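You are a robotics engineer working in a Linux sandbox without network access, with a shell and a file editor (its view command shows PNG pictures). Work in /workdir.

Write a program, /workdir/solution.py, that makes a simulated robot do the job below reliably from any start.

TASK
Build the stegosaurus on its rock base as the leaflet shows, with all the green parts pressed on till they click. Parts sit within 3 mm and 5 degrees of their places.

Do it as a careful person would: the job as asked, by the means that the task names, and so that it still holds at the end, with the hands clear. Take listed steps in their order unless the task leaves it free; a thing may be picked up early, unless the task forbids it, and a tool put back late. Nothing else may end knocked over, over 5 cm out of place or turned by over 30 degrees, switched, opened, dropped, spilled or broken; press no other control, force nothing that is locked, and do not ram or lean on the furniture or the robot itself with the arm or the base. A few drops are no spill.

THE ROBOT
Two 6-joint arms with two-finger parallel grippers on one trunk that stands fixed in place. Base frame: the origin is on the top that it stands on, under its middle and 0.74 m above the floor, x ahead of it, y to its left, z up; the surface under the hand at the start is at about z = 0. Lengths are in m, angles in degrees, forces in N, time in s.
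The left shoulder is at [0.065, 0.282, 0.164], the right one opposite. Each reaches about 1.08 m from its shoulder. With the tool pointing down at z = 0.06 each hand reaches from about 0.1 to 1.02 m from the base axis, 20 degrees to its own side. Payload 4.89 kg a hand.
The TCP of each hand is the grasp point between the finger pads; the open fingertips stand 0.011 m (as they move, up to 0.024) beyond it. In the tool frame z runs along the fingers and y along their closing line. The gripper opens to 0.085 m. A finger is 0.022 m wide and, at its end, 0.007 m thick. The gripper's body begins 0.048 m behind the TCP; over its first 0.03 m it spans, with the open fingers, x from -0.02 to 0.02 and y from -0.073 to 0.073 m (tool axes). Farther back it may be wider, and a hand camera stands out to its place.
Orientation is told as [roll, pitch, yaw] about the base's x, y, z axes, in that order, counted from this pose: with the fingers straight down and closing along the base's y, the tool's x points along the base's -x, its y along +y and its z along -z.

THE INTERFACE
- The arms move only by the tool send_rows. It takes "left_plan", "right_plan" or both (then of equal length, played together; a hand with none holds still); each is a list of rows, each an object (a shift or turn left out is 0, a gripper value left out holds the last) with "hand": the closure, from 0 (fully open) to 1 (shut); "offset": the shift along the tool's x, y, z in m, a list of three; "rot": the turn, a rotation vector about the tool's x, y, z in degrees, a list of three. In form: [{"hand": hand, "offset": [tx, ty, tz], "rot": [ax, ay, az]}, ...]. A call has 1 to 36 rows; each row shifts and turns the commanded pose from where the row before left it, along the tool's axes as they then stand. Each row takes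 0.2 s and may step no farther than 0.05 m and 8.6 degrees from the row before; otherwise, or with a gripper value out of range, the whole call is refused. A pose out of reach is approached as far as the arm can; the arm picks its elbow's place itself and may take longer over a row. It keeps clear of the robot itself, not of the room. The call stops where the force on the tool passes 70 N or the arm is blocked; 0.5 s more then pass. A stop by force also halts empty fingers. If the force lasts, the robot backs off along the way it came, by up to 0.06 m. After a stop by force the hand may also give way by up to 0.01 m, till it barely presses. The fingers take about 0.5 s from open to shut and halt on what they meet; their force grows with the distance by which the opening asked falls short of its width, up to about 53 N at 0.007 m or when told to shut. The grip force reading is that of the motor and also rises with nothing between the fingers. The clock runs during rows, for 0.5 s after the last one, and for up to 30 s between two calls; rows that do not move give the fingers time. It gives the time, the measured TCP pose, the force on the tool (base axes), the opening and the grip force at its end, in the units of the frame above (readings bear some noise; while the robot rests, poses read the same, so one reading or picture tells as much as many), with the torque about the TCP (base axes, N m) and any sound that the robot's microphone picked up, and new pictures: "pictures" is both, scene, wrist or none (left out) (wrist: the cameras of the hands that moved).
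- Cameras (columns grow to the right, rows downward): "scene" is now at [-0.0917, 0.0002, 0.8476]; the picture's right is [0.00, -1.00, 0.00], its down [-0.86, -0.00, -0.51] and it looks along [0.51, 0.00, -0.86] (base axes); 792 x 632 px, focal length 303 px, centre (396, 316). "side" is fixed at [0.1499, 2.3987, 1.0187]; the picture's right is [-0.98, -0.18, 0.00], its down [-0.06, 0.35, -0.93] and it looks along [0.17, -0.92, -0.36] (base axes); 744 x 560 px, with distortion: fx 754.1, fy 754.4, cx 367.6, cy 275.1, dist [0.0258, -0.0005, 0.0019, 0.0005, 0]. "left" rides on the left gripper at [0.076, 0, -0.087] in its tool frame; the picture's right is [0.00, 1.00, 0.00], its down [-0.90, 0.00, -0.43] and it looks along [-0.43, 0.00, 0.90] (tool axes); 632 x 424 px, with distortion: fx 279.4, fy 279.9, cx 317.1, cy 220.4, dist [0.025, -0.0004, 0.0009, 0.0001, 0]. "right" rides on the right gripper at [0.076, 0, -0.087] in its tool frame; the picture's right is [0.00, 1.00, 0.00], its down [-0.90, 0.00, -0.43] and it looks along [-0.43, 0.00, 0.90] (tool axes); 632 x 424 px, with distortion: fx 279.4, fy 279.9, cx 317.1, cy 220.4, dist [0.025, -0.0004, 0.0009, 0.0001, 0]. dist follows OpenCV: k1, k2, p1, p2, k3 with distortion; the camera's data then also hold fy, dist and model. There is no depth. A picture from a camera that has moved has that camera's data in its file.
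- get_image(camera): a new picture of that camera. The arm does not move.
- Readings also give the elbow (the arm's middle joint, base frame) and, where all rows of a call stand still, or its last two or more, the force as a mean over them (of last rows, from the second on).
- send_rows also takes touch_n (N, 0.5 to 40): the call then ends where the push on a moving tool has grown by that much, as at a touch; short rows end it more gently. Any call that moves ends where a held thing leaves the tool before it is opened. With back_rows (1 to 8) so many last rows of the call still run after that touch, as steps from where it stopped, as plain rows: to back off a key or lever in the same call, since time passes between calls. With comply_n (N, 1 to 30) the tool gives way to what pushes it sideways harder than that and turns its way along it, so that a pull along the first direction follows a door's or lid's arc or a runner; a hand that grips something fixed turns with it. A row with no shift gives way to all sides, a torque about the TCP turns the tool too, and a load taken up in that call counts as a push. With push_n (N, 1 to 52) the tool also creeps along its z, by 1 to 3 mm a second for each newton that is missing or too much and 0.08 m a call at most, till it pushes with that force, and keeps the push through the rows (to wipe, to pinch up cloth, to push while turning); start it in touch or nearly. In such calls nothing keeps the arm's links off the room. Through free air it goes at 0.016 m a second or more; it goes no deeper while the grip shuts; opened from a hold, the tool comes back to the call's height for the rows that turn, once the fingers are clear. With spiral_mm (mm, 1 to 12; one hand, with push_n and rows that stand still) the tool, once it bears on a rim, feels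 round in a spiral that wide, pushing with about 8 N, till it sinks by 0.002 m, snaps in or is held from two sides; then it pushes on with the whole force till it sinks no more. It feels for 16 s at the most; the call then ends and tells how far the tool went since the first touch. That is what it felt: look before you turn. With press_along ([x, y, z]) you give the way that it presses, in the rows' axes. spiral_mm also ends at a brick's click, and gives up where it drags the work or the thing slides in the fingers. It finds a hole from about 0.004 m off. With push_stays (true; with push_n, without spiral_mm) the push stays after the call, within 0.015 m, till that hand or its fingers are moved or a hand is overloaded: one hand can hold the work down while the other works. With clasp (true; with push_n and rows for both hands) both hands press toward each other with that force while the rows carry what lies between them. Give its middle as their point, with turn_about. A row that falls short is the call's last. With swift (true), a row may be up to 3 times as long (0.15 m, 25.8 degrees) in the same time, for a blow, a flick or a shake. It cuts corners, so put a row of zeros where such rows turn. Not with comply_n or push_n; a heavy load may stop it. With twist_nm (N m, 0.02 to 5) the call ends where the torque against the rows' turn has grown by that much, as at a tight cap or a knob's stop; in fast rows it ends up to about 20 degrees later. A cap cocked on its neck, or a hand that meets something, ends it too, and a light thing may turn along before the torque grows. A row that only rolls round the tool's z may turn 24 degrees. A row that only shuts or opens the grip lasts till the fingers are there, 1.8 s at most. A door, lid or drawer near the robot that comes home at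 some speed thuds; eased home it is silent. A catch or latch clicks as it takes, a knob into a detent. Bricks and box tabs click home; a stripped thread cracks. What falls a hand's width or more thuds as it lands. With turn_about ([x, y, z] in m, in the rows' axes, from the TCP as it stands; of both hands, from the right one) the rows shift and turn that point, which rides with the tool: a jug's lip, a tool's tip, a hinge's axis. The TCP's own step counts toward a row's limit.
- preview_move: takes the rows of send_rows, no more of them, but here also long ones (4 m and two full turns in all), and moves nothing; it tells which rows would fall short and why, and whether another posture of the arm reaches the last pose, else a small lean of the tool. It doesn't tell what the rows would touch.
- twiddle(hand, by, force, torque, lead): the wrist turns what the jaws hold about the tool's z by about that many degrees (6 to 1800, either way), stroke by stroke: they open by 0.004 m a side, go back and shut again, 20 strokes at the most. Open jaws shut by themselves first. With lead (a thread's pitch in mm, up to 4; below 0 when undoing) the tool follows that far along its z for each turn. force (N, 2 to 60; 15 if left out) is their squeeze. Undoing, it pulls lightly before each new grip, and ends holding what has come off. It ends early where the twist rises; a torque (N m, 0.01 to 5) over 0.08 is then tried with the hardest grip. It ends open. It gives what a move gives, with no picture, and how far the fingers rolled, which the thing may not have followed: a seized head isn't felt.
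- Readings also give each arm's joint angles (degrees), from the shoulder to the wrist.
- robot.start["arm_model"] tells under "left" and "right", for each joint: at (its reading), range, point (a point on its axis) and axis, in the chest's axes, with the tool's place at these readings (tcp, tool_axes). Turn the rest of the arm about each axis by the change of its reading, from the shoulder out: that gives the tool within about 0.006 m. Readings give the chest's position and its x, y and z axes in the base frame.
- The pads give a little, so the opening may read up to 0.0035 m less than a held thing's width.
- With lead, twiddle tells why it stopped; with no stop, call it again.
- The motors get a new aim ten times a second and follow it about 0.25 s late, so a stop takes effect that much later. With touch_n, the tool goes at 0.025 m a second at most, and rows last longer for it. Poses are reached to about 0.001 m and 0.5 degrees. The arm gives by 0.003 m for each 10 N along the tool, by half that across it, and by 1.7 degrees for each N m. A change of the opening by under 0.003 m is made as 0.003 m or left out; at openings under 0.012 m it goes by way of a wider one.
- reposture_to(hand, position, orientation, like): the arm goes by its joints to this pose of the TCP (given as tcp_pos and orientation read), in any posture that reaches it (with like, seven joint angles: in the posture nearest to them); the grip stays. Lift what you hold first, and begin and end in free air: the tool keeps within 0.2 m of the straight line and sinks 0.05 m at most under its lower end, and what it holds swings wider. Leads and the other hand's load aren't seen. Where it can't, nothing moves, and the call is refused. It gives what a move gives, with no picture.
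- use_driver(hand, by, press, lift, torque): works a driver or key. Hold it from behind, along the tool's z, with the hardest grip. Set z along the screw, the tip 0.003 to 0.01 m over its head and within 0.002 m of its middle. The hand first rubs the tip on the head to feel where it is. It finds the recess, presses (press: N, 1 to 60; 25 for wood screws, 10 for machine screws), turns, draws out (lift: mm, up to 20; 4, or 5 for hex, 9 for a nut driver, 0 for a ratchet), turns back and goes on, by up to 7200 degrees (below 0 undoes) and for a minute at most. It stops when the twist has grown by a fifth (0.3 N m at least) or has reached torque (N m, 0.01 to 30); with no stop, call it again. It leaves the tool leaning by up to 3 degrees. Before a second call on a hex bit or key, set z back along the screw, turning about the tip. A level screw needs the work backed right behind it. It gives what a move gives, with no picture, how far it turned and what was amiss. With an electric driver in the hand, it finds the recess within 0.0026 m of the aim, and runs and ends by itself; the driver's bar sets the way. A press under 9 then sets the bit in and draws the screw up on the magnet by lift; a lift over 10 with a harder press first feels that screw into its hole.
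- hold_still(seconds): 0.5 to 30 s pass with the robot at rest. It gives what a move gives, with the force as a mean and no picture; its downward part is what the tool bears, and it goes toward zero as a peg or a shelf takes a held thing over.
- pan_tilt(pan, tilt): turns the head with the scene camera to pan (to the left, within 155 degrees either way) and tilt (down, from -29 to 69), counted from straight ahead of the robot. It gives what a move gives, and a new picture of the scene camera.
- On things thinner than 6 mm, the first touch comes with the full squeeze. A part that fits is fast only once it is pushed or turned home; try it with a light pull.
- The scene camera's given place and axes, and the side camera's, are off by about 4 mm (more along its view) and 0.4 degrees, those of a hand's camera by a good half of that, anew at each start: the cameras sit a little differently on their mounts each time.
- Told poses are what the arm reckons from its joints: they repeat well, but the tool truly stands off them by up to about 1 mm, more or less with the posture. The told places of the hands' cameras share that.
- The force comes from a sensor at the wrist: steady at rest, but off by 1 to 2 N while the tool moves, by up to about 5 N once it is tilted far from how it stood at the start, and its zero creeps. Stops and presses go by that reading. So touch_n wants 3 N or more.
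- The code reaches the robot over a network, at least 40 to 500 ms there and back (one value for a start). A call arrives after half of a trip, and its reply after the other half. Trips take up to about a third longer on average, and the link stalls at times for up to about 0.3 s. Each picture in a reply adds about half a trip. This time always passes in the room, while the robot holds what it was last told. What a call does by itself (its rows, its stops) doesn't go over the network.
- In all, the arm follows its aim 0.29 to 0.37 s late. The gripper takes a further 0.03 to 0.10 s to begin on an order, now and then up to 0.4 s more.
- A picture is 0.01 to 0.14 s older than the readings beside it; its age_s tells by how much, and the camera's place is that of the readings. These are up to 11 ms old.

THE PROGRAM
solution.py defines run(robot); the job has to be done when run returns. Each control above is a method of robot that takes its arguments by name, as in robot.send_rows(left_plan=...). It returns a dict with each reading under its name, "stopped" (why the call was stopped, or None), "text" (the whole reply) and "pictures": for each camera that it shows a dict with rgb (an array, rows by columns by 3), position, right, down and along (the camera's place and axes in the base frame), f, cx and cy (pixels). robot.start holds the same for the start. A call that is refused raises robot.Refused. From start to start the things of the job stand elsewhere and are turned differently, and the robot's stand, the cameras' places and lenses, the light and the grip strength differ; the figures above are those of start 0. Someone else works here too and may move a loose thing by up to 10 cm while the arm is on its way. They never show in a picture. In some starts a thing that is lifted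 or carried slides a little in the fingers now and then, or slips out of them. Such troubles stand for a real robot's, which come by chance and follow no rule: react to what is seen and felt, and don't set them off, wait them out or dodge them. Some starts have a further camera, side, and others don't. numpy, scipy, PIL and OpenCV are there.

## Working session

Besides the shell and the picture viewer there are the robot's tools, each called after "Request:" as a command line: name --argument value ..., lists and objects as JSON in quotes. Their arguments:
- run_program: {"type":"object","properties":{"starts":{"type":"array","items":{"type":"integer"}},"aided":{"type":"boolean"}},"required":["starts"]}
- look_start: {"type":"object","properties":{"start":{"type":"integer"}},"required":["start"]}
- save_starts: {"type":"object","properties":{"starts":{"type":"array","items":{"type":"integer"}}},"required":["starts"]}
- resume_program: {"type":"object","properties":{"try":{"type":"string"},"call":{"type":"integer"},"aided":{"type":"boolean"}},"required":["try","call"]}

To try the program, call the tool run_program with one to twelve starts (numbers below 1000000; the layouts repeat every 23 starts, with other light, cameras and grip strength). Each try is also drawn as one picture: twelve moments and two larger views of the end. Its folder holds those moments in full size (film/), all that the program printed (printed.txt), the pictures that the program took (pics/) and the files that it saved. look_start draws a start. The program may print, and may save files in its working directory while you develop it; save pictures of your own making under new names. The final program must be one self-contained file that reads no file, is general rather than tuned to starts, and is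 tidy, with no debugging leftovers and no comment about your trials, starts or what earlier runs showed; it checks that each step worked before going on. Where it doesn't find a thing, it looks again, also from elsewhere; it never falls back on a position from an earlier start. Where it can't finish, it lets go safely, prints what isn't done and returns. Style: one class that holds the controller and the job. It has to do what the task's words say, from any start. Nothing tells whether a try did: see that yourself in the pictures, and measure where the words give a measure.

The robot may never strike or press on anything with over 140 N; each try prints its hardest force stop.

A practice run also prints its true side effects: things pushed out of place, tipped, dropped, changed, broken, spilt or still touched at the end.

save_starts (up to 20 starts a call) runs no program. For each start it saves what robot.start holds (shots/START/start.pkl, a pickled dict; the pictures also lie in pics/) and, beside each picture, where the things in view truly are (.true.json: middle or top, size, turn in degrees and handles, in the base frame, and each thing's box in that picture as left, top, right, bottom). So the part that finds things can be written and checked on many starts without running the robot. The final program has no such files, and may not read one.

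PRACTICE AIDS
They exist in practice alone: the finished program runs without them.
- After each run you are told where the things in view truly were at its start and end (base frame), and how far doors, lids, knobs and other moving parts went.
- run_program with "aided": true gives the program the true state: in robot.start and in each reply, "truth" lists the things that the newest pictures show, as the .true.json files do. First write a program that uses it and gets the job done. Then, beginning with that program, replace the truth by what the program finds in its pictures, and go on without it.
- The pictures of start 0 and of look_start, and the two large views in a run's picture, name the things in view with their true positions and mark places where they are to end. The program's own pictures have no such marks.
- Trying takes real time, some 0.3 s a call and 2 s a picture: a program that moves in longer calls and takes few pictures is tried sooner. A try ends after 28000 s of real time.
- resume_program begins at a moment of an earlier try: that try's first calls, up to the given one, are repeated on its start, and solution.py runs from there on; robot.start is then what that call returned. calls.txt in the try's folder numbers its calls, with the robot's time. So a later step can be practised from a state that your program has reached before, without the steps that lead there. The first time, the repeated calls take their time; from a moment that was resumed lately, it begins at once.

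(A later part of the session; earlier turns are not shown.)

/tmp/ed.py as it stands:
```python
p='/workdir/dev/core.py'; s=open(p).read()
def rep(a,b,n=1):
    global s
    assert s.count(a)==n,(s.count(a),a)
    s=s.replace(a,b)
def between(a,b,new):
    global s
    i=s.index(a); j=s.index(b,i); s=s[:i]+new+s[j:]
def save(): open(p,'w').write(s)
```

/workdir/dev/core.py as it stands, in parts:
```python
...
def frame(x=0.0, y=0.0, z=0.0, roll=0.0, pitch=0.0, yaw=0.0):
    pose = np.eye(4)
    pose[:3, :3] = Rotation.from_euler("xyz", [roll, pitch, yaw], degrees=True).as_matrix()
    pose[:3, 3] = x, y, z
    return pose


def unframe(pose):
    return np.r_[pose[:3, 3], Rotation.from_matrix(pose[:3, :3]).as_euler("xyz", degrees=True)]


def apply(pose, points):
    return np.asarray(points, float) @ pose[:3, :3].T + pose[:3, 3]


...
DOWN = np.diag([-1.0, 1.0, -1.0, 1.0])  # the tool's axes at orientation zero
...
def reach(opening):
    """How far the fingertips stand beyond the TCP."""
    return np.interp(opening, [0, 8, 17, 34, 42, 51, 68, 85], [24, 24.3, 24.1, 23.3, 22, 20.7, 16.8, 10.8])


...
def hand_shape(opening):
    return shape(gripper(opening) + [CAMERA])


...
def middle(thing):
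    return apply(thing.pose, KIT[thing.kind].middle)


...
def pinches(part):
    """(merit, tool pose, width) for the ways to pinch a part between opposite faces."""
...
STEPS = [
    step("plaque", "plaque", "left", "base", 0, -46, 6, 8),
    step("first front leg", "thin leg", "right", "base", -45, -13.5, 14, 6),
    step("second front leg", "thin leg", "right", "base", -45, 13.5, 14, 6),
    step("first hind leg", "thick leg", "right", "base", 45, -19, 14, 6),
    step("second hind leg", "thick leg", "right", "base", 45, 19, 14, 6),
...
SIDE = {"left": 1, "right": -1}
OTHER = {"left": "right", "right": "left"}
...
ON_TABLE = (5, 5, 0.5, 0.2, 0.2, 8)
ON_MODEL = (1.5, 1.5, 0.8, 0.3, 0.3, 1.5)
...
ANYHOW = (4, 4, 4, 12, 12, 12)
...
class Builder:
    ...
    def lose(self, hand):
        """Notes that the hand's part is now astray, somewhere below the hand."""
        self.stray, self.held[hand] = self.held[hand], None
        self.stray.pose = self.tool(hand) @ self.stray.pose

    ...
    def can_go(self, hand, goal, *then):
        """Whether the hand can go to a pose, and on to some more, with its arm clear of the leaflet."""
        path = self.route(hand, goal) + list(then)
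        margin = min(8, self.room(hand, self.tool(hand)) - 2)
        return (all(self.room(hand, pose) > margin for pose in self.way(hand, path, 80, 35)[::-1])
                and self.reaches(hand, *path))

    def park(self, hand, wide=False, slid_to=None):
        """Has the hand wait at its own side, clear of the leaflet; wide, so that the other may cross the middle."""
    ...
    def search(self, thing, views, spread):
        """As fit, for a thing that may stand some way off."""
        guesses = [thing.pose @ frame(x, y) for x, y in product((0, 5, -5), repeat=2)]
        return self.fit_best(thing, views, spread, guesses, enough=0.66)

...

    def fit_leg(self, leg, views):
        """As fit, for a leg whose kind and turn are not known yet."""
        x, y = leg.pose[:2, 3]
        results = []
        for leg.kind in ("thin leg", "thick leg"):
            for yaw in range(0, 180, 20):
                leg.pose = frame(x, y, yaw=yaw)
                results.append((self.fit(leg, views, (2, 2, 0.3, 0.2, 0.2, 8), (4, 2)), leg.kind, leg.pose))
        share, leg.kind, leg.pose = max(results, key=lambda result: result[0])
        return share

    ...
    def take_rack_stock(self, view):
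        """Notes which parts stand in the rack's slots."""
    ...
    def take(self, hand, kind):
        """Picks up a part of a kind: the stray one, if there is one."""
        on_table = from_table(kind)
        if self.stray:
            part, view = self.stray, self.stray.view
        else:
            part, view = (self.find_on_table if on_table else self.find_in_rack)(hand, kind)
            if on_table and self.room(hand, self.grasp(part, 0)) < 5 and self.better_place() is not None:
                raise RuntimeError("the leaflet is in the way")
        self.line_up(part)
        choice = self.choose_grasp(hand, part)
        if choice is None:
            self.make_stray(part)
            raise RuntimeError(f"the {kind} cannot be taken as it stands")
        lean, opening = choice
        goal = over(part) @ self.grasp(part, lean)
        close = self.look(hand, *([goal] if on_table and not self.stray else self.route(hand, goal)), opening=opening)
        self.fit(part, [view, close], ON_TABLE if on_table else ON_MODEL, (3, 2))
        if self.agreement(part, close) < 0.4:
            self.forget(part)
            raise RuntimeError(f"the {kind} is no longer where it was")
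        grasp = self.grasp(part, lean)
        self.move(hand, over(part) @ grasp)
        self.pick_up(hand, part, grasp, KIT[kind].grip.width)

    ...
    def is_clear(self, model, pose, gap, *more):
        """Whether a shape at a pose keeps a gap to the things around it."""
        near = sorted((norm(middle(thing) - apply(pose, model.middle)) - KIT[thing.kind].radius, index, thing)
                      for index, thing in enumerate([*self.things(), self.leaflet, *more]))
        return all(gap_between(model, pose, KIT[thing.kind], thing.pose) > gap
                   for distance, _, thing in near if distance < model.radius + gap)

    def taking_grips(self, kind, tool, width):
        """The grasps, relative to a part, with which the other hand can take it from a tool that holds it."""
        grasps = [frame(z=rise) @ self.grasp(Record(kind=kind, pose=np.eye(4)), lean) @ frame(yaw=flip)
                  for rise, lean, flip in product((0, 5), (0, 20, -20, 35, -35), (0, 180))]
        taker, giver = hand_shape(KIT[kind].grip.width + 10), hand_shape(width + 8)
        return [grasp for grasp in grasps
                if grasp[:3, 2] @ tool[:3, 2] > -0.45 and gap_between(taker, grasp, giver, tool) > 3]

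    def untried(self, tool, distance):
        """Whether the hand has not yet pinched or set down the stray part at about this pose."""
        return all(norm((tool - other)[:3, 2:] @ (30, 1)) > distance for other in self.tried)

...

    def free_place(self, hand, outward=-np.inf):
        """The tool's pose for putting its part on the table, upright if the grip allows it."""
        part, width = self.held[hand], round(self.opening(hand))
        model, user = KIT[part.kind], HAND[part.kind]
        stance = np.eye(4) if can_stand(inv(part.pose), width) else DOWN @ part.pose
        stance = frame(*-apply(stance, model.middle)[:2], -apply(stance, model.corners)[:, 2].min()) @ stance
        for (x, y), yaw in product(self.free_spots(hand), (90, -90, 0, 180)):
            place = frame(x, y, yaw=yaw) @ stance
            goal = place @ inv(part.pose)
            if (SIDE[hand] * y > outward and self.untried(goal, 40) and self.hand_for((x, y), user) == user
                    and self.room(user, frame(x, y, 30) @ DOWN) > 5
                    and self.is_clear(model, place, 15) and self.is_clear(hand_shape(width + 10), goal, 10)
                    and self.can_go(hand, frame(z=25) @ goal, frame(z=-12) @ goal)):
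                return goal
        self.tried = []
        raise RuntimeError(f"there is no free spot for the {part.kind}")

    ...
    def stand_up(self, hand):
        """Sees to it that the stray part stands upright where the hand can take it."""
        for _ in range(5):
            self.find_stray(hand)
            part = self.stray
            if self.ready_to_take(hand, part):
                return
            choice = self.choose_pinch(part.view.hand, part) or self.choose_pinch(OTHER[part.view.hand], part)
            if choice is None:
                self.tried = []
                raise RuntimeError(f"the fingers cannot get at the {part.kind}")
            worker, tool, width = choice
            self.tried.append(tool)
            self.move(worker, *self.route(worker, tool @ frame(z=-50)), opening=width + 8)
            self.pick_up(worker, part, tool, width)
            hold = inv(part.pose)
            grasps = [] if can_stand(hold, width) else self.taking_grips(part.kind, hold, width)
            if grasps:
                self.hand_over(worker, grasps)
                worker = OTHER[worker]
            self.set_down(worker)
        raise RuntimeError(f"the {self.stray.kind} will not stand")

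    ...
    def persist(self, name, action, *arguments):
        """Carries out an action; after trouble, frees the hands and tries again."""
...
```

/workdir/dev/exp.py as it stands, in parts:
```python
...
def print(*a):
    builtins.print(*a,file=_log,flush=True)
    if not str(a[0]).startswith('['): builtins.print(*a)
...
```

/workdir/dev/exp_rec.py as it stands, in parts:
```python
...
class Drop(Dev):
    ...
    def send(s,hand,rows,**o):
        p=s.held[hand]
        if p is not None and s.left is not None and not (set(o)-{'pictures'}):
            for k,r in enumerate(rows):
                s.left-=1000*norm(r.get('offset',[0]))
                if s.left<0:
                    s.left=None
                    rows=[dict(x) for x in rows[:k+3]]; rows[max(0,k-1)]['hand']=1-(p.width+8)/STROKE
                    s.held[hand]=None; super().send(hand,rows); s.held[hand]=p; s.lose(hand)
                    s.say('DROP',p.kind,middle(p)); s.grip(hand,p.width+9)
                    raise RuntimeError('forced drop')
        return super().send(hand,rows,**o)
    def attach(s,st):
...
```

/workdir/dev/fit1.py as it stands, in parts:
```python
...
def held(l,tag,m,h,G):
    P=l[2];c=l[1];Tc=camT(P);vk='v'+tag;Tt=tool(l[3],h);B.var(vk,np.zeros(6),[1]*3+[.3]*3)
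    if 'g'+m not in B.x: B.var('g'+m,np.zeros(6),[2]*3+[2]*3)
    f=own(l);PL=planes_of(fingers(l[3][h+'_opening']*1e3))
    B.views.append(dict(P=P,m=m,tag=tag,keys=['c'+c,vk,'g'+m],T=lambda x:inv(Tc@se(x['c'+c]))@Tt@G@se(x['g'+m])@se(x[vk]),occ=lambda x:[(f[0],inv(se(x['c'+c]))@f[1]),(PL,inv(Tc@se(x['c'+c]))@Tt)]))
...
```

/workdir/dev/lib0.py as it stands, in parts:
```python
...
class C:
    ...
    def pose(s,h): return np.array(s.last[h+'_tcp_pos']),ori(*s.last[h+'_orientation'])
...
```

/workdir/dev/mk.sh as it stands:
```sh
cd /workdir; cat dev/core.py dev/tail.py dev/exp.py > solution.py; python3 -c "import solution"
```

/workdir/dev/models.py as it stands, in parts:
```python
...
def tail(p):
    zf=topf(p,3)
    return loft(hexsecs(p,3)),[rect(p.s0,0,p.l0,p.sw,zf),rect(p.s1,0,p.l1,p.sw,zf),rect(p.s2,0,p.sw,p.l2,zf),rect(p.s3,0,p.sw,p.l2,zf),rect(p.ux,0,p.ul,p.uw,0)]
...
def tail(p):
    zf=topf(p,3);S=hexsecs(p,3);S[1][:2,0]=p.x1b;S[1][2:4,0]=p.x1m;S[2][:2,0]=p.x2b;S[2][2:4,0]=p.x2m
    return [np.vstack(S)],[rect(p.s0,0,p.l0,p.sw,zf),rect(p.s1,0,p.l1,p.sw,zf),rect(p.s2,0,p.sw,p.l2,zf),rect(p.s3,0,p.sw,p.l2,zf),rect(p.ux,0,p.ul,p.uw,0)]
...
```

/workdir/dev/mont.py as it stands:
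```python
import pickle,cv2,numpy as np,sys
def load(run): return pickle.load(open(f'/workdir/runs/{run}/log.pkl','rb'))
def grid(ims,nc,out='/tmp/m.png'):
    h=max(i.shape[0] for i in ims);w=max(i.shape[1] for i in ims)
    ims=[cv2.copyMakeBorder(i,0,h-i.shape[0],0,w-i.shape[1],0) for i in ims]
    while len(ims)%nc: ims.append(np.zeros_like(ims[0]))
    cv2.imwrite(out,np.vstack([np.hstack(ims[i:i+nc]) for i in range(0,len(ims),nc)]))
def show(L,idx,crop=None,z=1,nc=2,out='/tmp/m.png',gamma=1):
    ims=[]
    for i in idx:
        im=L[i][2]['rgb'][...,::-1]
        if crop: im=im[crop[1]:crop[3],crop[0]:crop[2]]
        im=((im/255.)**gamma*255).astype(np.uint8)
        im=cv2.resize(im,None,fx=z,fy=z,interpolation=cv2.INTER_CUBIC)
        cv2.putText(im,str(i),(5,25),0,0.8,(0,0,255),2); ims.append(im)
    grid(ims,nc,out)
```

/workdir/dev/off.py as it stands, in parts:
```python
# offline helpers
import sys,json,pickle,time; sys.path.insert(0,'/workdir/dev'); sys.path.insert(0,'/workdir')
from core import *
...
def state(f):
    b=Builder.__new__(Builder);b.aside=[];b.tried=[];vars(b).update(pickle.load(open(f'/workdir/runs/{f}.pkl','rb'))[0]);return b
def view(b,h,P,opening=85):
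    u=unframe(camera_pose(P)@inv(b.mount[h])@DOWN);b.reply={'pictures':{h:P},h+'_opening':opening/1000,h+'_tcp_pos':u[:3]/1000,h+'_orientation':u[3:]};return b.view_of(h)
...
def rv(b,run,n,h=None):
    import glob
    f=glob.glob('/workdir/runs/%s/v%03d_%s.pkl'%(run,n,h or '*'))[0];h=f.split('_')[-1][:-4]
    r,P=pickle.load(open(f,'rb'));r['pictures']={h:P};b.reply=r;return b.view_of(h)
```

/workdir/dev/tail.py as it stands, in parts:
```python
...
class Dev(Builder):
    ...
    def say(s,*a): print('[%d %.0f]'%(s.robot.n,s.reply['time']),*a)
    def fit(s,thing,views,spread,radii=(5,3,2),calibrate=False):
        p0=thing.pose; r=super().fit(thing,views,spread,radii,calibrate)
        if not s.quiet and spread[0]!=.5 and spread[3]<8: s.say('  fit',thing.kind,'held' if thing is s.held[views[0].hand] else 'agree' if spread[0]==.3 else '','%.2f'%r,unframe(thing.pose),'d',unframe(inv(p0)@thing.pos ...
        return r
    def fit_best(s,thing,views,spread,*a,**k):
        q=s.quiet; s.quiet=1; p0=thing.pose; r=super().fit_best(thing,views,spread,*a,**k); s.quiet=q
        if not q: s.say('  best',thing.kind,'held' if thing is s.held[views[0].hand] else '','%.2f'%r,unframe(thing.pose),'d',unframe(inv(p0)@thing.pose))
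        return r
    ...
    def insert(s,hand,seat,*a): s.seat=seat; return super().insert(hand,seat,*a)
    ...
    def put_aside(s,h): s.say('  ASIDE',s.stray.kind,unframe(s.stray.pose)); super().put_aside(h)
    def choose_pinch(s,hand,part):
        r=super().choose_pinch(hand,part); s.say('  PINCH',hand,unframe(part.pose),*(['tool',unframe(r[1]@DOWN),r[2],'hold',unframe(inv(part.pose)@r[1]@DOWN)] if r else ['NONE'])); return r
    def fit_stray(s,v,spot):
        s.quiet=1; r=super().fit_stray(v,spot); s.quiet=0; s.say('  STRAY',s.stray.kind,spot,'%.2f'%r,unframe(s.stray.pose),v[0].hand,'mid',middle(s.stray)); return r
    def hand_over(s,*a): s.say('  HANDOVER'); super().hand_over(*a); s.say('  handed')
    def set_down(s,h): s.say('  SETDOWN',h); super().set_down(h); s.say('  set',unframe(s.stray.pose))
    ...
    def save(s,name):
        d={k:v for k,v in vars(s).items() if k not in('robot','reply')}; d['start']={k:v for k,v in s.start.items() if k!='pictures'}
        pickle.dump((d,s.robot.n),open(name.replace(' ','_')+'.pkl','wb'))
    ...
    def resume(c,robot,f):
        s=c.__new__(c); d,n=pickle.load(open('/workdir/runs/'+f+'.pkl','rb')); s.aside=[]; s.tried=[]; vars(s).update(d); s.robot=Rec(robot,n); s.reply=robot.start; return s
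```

```bash
cd /workdir; cat > /tmp/e4.py <<'E'
exec(open('/tmp/ed.py').read())
between("    def choose_pinch(","    def hand_over(",'''    def choose_pinch(self, part):
        """(hand, tool pose, width) of a pinch to stand a part up, else to hand it over, else just to move it."""
        hands = part.view.hand, OTHER[part.view.hand]
        for hand in hands:
            self.park(hand, wide=True)
        options = sorted(pinches(part), key=lambda option: -option[0])
        for suits, hand in product((can_stand, lambda *hold: self.taking_grips(part.kind, *hold), None), hands):
            for _, tool, width in options:
                opened, model = tool @ frame(z=reach(width) - reach(width + 8)), hand_shape(width + 8)
                if (apply(opened, model.corners)[:, 2].min() > -0.5 and self.untried(tool, 5)
                        and SIDE[hand] * tool[1, 3] > -200
                        and (suits is None or suits(inv(part.pose) @ tool, width))
                        and self.is_clear(model, opened, 0, part)
                        and self.can_go(hand, tool @ frame(z=-50), tool, frame(z=90) @ tool)):
                    return hand, tool, width
        self.tried = []
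        raise RuntimeError(f"the fingers cannot get at the {part.kind}")

''')
rep('''            choice = self.choose_pinch(part.view.hand, part) or self.choose_pinch(OTHER[part.view.hand], part)
            if choice is None:
                self.tried = []
                raise RuntimeError(f"the fingers cannot get at the {part.kind}")
            worker, tool, width = choice
''','''            worker, tool, width = self.choose_pinch(part)
''')
rep('''            goal = place @ inv(part.pose)
            if (SIDE[hand] * y > outward''','''            goal = place @ inv(part.pose)
            back = goal @ frame(z=-45)
            if (SIDE[hand] * y > outward''')
rep("self.can_go(hand, frame(z=25) @ goal, frame(z=-12) @ goal)):","self.can_go(hand, frame(z=25) @ goal, frame(z=-12) @ goal, back, frame(z=120) @ back)):")
rep("    def free_place(self, hand, outward=-np.inf):","    def free_place(self, hand, outward=-200):")
save()
E
python3 /tmp/e4.py; python3 - <<'E'
p='/workdir/dev/tail.py'; s=open(p).read()
i=s.index('    def choose_pinch'); j=s.index('    def fit_stray')
s=s[:i]+'''    def choose_pinch(s,part):
        r=super().choose_pinch(part); s.say('  PINCH',r[0],unframe(part.pose),'tool',unframe(r[1]@DOWN),r[2],'hold',unframe(inv(part.pose)@r[1]@DOWN)); return r
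'''+s[j:]
open(p,'w').write(s)
E
cat > /tmp/t7.py <<'E'
import sys; sys.path.insert(0,'/workdir/dev')
from off import *
import glob,re,os
# upright vs leaning fit of rack parts at the close look
for f in sorted(glob.glob('/workdir/runs/033_start4[15]/log.txt')+glob.glob('/workdir/runs/032_start*/log.txt')):
    run=f.split('/')[-2]; st=None; lines=open(f).read().split('\n'); out=[]
    ns=sorted(int(os.path.basename(g)[1:].split('_')[0]) for g in glob.glob('/workdir/runs/%s/v*_left.pkl'%run))
    for i,l in enumerate(lines):
        m=re.match(r'\[(\d+) \d+\] ===== (.*)',l)
        if m: st=m[2].replace(' ','_')
        m=re.match(r'\[(\d+) \d+\]\s+fit (\w+ plate|spike|plaque) agree ([\d.]+) \[(.*?)\]',l)
        if m and 'fit '+m[2]+'  ' in lines[i-1] and 'grasp' in lines[i-2]:
            n=int(m[1]); b=state(run+'/'+st); k=[k for k in ns if k<=n][-2:]
            vs=[rv(b,run,q,'left') for q in k]; b.held={'left':None,'right':None}
            part=Record(kind=m[2],pose=frame(*np.array(m[4].split(),float)))
            if part.pose[2,3]<2.5: continue
            b.search(b.rack,vs[:1],ON_TABLE); b.take_rack_stock(vs[0]); b.loose=[t for t in b.loose if norm(middle(t)-middle(part))>15]
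            s0=b.fit(part,vs,ON_MODEL,(3,2)); p0=part.pose
            s1=b.fit_best(part,vs,ANYHOW,[p0@frame(roll=r,pitch=p) for r,p in ((0,12),(0,-12),(10,0),(-10,0))],(5,3,2))
            out.append('%s %.2f>%.2f/%.0f'%(m[2][:3],s0,s1,np.degrees(np.arccos(part.pose[2,2]))))
    print(run,'; '.join(out))
E
python3 /tmp/t7.py
```

```text
032_start24 pla 0.70>0.67/8; ora 0.90>0.72/4; red 0.75>0.36/14; ora 0.86>0.59/4; pin 0.89>0.80/5; yel 0.84>0.83/2; yel 0.85>0.78/2; pin 0.81>0.84/3; spi 0.84>0.49/10; spi 0.85>0.46/10
032_start25 pla 0.77>0.81/2; ora 0.88>0.60/7; red 0.91>0.68/2; ora 0.88>0.68/3; pin 0.91>0.82/8; yel 0.91>0.71/6; yel 0.88>0.85/3; pin 0.86>0.65/9; spi 0.72>0.56/2; spi 0.77>0.46/4
032_start30 pla 0.82>0.83/1; ora 0.94>0.71/3; red 0.89>0.43/15; ora 0.85>0.57/8; pin 0.90>0.70/12; yel 0.97>0.73/5
032_start33 pla 0.81>0.85/1; ora 0.90>0.60/7; red 0.93>0.47/6; ora 0.90>0.76/3; pin 0.88>0.70/12; yel 0.92>0.73/4; yel 0.92>0.91/1; pin 0.87>0.80/4; spi 0.91>0.46/13; spi 0.80>0.59/4
032_start34 pla 0.77>0.81/1; ora 0.96>0.76/3; red 0.92>0.41/8; ora 0.95>0.75/1; pin 0.92>0.87/5; yel 0.96>0.90/1; yel 0.91>0.90/3; pin 0.90>0.81/2; spi 0.91>0.46/11; spi 0.77>0.56/4
032_start36 pla 0.68>0.83/2; ora 0.94>0.79/4; red 0.87>0.37/11; ora 0.91>0.70/7; pin 0.87>0.85/5; yel 0.88>0.67/8; yel 0.92>0.91/1; pin 0.85>0.83/1; spi 0.92>0.47/11; spi 0.72>0.58/2
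032_start37 pla 0.72>0.76/4; ora 0.87>0.67/6; red 0.88>0.66/2; ora 0.87>0.72/5; pin 0.93>0.90/5; yel 0.87>0.66/9; yel 0.89>0.90/1; pin 0.85>0.73/12; spi 0.89>0.47/11; spi 0.63>0.62/2
032_start40 pla 0.76>0.84/1; ora 0.90>0.78/9; red 0.90>0.38/14; ora 0.90>0.74/5; pin 0.94>0.91/3; yel 0.94>0.92/1; yel 0.93>0.87/2; pin 0.88>0.57/12; spi 0.92>0.48/11; spi 0.82>0.55/6
032_start41 pla 0.77>0.85/1
032_start42 pla 0.85>0.86/1; ora 0.83>0.64/9; red 0.89>0.41/7; ora 0.89>0.64/7; pin 0.92>0.84/6; yel 0.91>0.92/2; yel 0.93>0.86/2; pin 0.88>0.72/12; spi 0.85>0.49/13; spi 0.78>0.70/2
032_start43 pla 0.74>0.76/2
032_start45 pla 0.83>0.82/2; ora 0.87>0.74/5; red 0.88>0.45/7; ora 0.90>0.73/7; pin 0.86>0.68/12; yel 0.88>0.85/1; yel 0.91>0.61/7; pin 0.90>0.83/8; spi 0.80>0.49/8; spi 0.86>0.52/7
033_start41 pla 0.77>0.84/2; ora 0.89>0.75/2; ora 0.92>0.78/2; red 0.93>0.41/15; red 0.89>0.55/5; ora 0.71>0.87/14
033_start45 pla 0.82>0.83/2
```

```bash
cd /workdir; cat > /tmp/e5.py <<'E'
exec(open('/tmp/ed.py').read())
rep('''    def fit_leg(self, leg, views):''','''    def fit_in_slot(self, part, views):
        """As fit, for a part that stands in a slot, where it may be wedged askew."""
        share, straight = self.fit(part, views, ON_MODEL, (3, 2)), part.pose
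        if share < 0.8:
            guesses = [straight @ frame(pitch=pitch) for pitch in (12, -12)]
            if self.fit_best(part, views, ANYHOW, guesses, (5, 3, 2)) < share + 0.08 or part.pose[2, 2] > 0.994:
                part.pose = straight

    def fit_leg(self, leg, views):''')
rep('''        self.fit(part, [view, close], ON_TABLE if on_table else ON_MODEL, (3, 2))
''','''        if on_table:
            self.fit(part, [view, close], ON_TABLE, (3, 2))
        else:
            self.fit_in_slot(part, [view, close])
''')
save()
E
python3 /tmp/e5.py
python3 - <<'E'
p='/workdir/dev/exp_rec.py'; s=open(p).read()
s=s.replace("s.held[hand]=None; super().send(hand,rows); s.held[hand]=p; s.lose(hand)","""s.held[hand]=None
                    try: super().send(hand,rows)
                    except RuntimeError: pass
                    s.held[hand]=p; s.lose(hand)""")
open(p,'w').write(s)
E
cat > dev/exp.py <<'E'
def run(robot):
    b=Dev.resume(robot,'033_start41/hind_orange_plate')
    for each in STEPS[12:13]:
        b.persist(each.name,b.do,each)
E
sh dev/mk.sh; rm -f log.txt; sed -n 425,447p runs/033_start41/log.txt | cut -c1-200
```

```text
[956 1596]   STANDUP
[963 1611]   best base  0.79 [429.61 -88.75  -1.     0.28   0.07 112.07] d [-0.25  0.84 -1.    0.28  0.07  0.49]
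[963 1611]   best rack  0.77 [516.59 268.69   0.53   0.42  -0.49  90.66] d [ 1.32  0.53 -0.48 -0.24 -0.24  0.2 ]
[963 1611]   STRAY red plate [487.8   12.24 178.06] 0.05 [487.42  14.1   14.     0.     0.    93.16] left mid [487.42  14.1   38.2 ]
[970 1628]   best base  0.99 [429.49 -89.78  -0.64   0.24  -0.   112.29] d [-0.92  0.5   0.35 -0.04 -0.07  0.21]
[970 1628]   best rack  0.68 [516.72 269.13   1.04   0.45   0.36  90.64] d [ 0.43 -0.13  0.51  0.03  0.85 -0.03]
[970 1628]   STRAY red plate [540.35 190.14  10.  ] 0.94 [524.11 175.09  12.3   -0.37  -0.02  96.27] left mid [523.96 175.06  36.5 ]
[970 1628]   fit red plate agree 0.98 [524.15 175.02  12.29  -0.33  -0.02  96.22] d [-0.07 -0.03 -0.01  0.04 -0.   -0.05] 
[970 1628]   fit red plate agree 0.94 [524.03 175.06  12.34  -0.27  -0.03  96.17] d [-0.02  0.08  0.04  0.1  -0.01 -0.1 ] 
[970 1628]   fit red plate agree 0.95 [524.19 175.19  12.43  -0.5    0.01  96.37] d [ 0.09 -0.09  0.12 -0.14  0.03  0.1 ] 
[971 1628]   grasp (0, 19) gap 8.6
[972 1628]   grasp (0, 19) gap 8.6
[974 1635]   fit red plate  0.88 [524.06 174.96  12.25  -0.2    0.04  96.02] d [-0.12  0.06 -0.06 -0.2   0.04 -0.24] 
[974 1635]   fit red plate agree 0.80 [523.89 174.89  12.23  -0.23   0.05  95.87] d [-0.05  0.18 -0.01 -0.04  0.01 -0.15] 
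[977 1641]   closed left w 5 open 4.7 off [-0.28  0.06 -0.37  0.    0.4   0.32]
[983 1650]   best neck  0.89 [ 458.42 -153.77   73.3     0.11    0.37  112.21] d [ 0.82 -2.51 -0.7   0.11  0.37 -0.08]
[990 1663]   fit red plate held 0.93 [   0.06   -0.2    38.34 -179.83   -0.5    -0.04] d [ 0.06  0.19  0.22  0.36  0.05 -0.29] 
[990 1663]   best back  0.89 [430.4  -87.63  73.85   0.04  -0.3  111.74] d [ 0.83  0.94 -0.15  0.04 -0.3  -0.47]
[993 1673]    push left 6 [ 0.14 -0.25  0.12 -0.13 -0.   -0.21] F [1.9, -0.5, 7.0] open 4.7
[994 1675]    push left 1 [ 0.1  -0.21  0.12  0.07 -0.   -0.21] F [1.1, -0.7, 0.7] open 4.7
[997 1680]   best back  0.78 [430.18 -87.5   75.11   0.12  -0.14 111.53] d [ 0.2   0.16  1.27  0.08  0.16 -0.21]
[997 1680]   fit red plate  0.94 [430.84 -87.6  101.1    0.01   0.   111.66] d [-0.34 -0.58  0.1   0.01  0.    0.14] 
[997 1680] ===== hind orange plate
```

Request:
resume_program --try "033_start41" --call 997 --aided true

```text
start 41: the program ran to its end; ended at 1723 s after 20 calls; force stops 0; side effects: sg head is still touched; picture: runs/034_start41/film.png
truly, at the start (base frame, m): rock base middle [0.477, -0.041, 0.011], turned 107.0 degrees; model belly middle [0.53, -0.381, 0.016], turned 100.0 degrees; red back plate middle [0.547, 0.268, 0.03], turned 91.0 degrees; orange back plate middle [0.489, 0.168, 0.026], turned 91.0 degrees; orange back plate middle [0.487, 0.318, 0.026], turned 91.0 degrees; yellow back plate middle [0.548, 0.218, 0.023], turned 91.0 degrees; pink back plate middle [0.487, 0.268, 0.02], turned 91.0 degrees; yellow back plate middle [0.488, 0.218, 0.023], turned 91.0 degrees; pink back plate middle [0.547, 0.318, 0.02], turned 91.0 degrees; tail spike middle [0.486, 0.368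, 0.024], turned 91.0 degrees; tail spike middle [0.546, 0.368, 0.024], turned 91.0 degrees; title plaque middle [0.549, 0.168, 0.018], turned 91.0 degrees; thin leg middle [0.547, -0.198, 0.022], turned 77.0 degrees; thin leg middle [0.597, -0.41, 0.022], turned 91.0 degrees; thick leg middle [0.542, -0.256, 0.022], turned 81.0 degrees; thick leg middle [0.631, -0.471, 0.022], turned 102.0 degrees
truly, at the end (base frame, m): rock base middle [0.433, -0.087, 0.011], turned 112.0 degrees; model belly middle [0.431, -0.088, 0.066], turned 112.0 degrees; red back plate middle [0.432, -0.088, 0.125], turned 112.0 degrees; orange back plate middle [0.417, -0.052, 0.118], turned 112.0 degrees; orange back plate middle [0.446, -0.123, 0.118], turned 112.0 degrees; yellow back plate middle [0.548, 0.219, 0.023], turned 91.0 degrees; pink back plate middle [0.487, 0.268, 0.02], turned 91.0 degrees; yellow back plate middle [0.488, 0.218, 0.023], turned 91.0 degrees; pink back plate middle [0.547, 0.319, 0.02], turned 91.0 degrees; tail spike middle [0.486, 0.368, 0.024], turned 91.0 degrees; tail spike middle [0.546, 0.369, 0.024], turned 91.0 degrees; title plaque middle [0.474, -0.071, 0.019], turned 112.0 degrees; thin leg middle [0.461, -0.125, 0.036], turned 112.0 degrees; thin leg middle [0.436, -0.135, 0.036], turned -68.0 degrees; thick leg middle [0.396, -0.054, 0.036], turned 112.0 degrees; thick leg middle [0.432, -0.04, 0.036], turned 112.0 degrees
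[997 1680] ===== hind orange plate
[999 1685]   best rack  0.73 [516.31 268.33   0.92   0.64   0.26  90.58] d [-0.79  0.41 -0.13  0.2  -0.1  -0.07]
[1000 1685]   grasp (0, 19) gap 7.3
[1002 1691]   fit orange plate  0.65 [487.13 166.88   4.51  -0.54  -0.42  89.19] d [-0.99 -0.48 -1.6   0.04 -0.    0.09] 
[1002 1691]   best orange plate  0.86 [486.97 168.48   6.12   0.44 -15.07  90.29] d [  1.61   0.17   1.59   1.   -14.66   0.96]
[1002 1691]   fit orange plate agree 0.93 [487.04 168.51   6.1    0.42 -15.07  90.51] d [ 0.03 -0.08 -0.02  0.03  0.    0.2 ] 
[1005 1696]   closed left w 5 open 4.7 off [-0.14  0.31 -0.08 -0.1  -0.3   0.09]
[1010 1705]   fit orange plate held 0.93 [   3.37   -0.3    37.59 -179.41   14.49   -0.13] d [-0.54 -0.18  0.33  0.06  0.89  0.05] 
[1010 1705]   best back  0.90 [430.31 -87.16  73.81   0.02  -0.48 111.73] d [ 0.26 -0.25 -1.31 -0.1  -0.34  0.21]
[1013 1715]    push left 6 [-0.91 -0.09 -0.26 -0.15  0.02 -0.11] F [-0.2, -0.7, 5.1] open 4.7
[1014 1717]    push left 1 [-1.   -0.05 -0.26 -0.15  0.02 -0.11] F [0.8, -0.5, 0.8] open 4.7
[1017 1722]   best back  0.71 [430.07 -87.33  74.41   0.13  -0.29 111.56] d [-0.05  0.29  0.61  0.11  0.19 -0.17]
[1017 1722]   fit orange plate  0.96 [416.51 -52.05  97.37   0.04  -0.01 111.25] d [-0.21 -0.35  0.37  0.04 -0.01 -0.31]
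```

```bash
cd /workdir
cp dev/exp_rec.py dev/exp.py; sh dev/mk.sh; rm -f log.txt; awk 'length>120' dev/core.py
```

```text
(no output)
```

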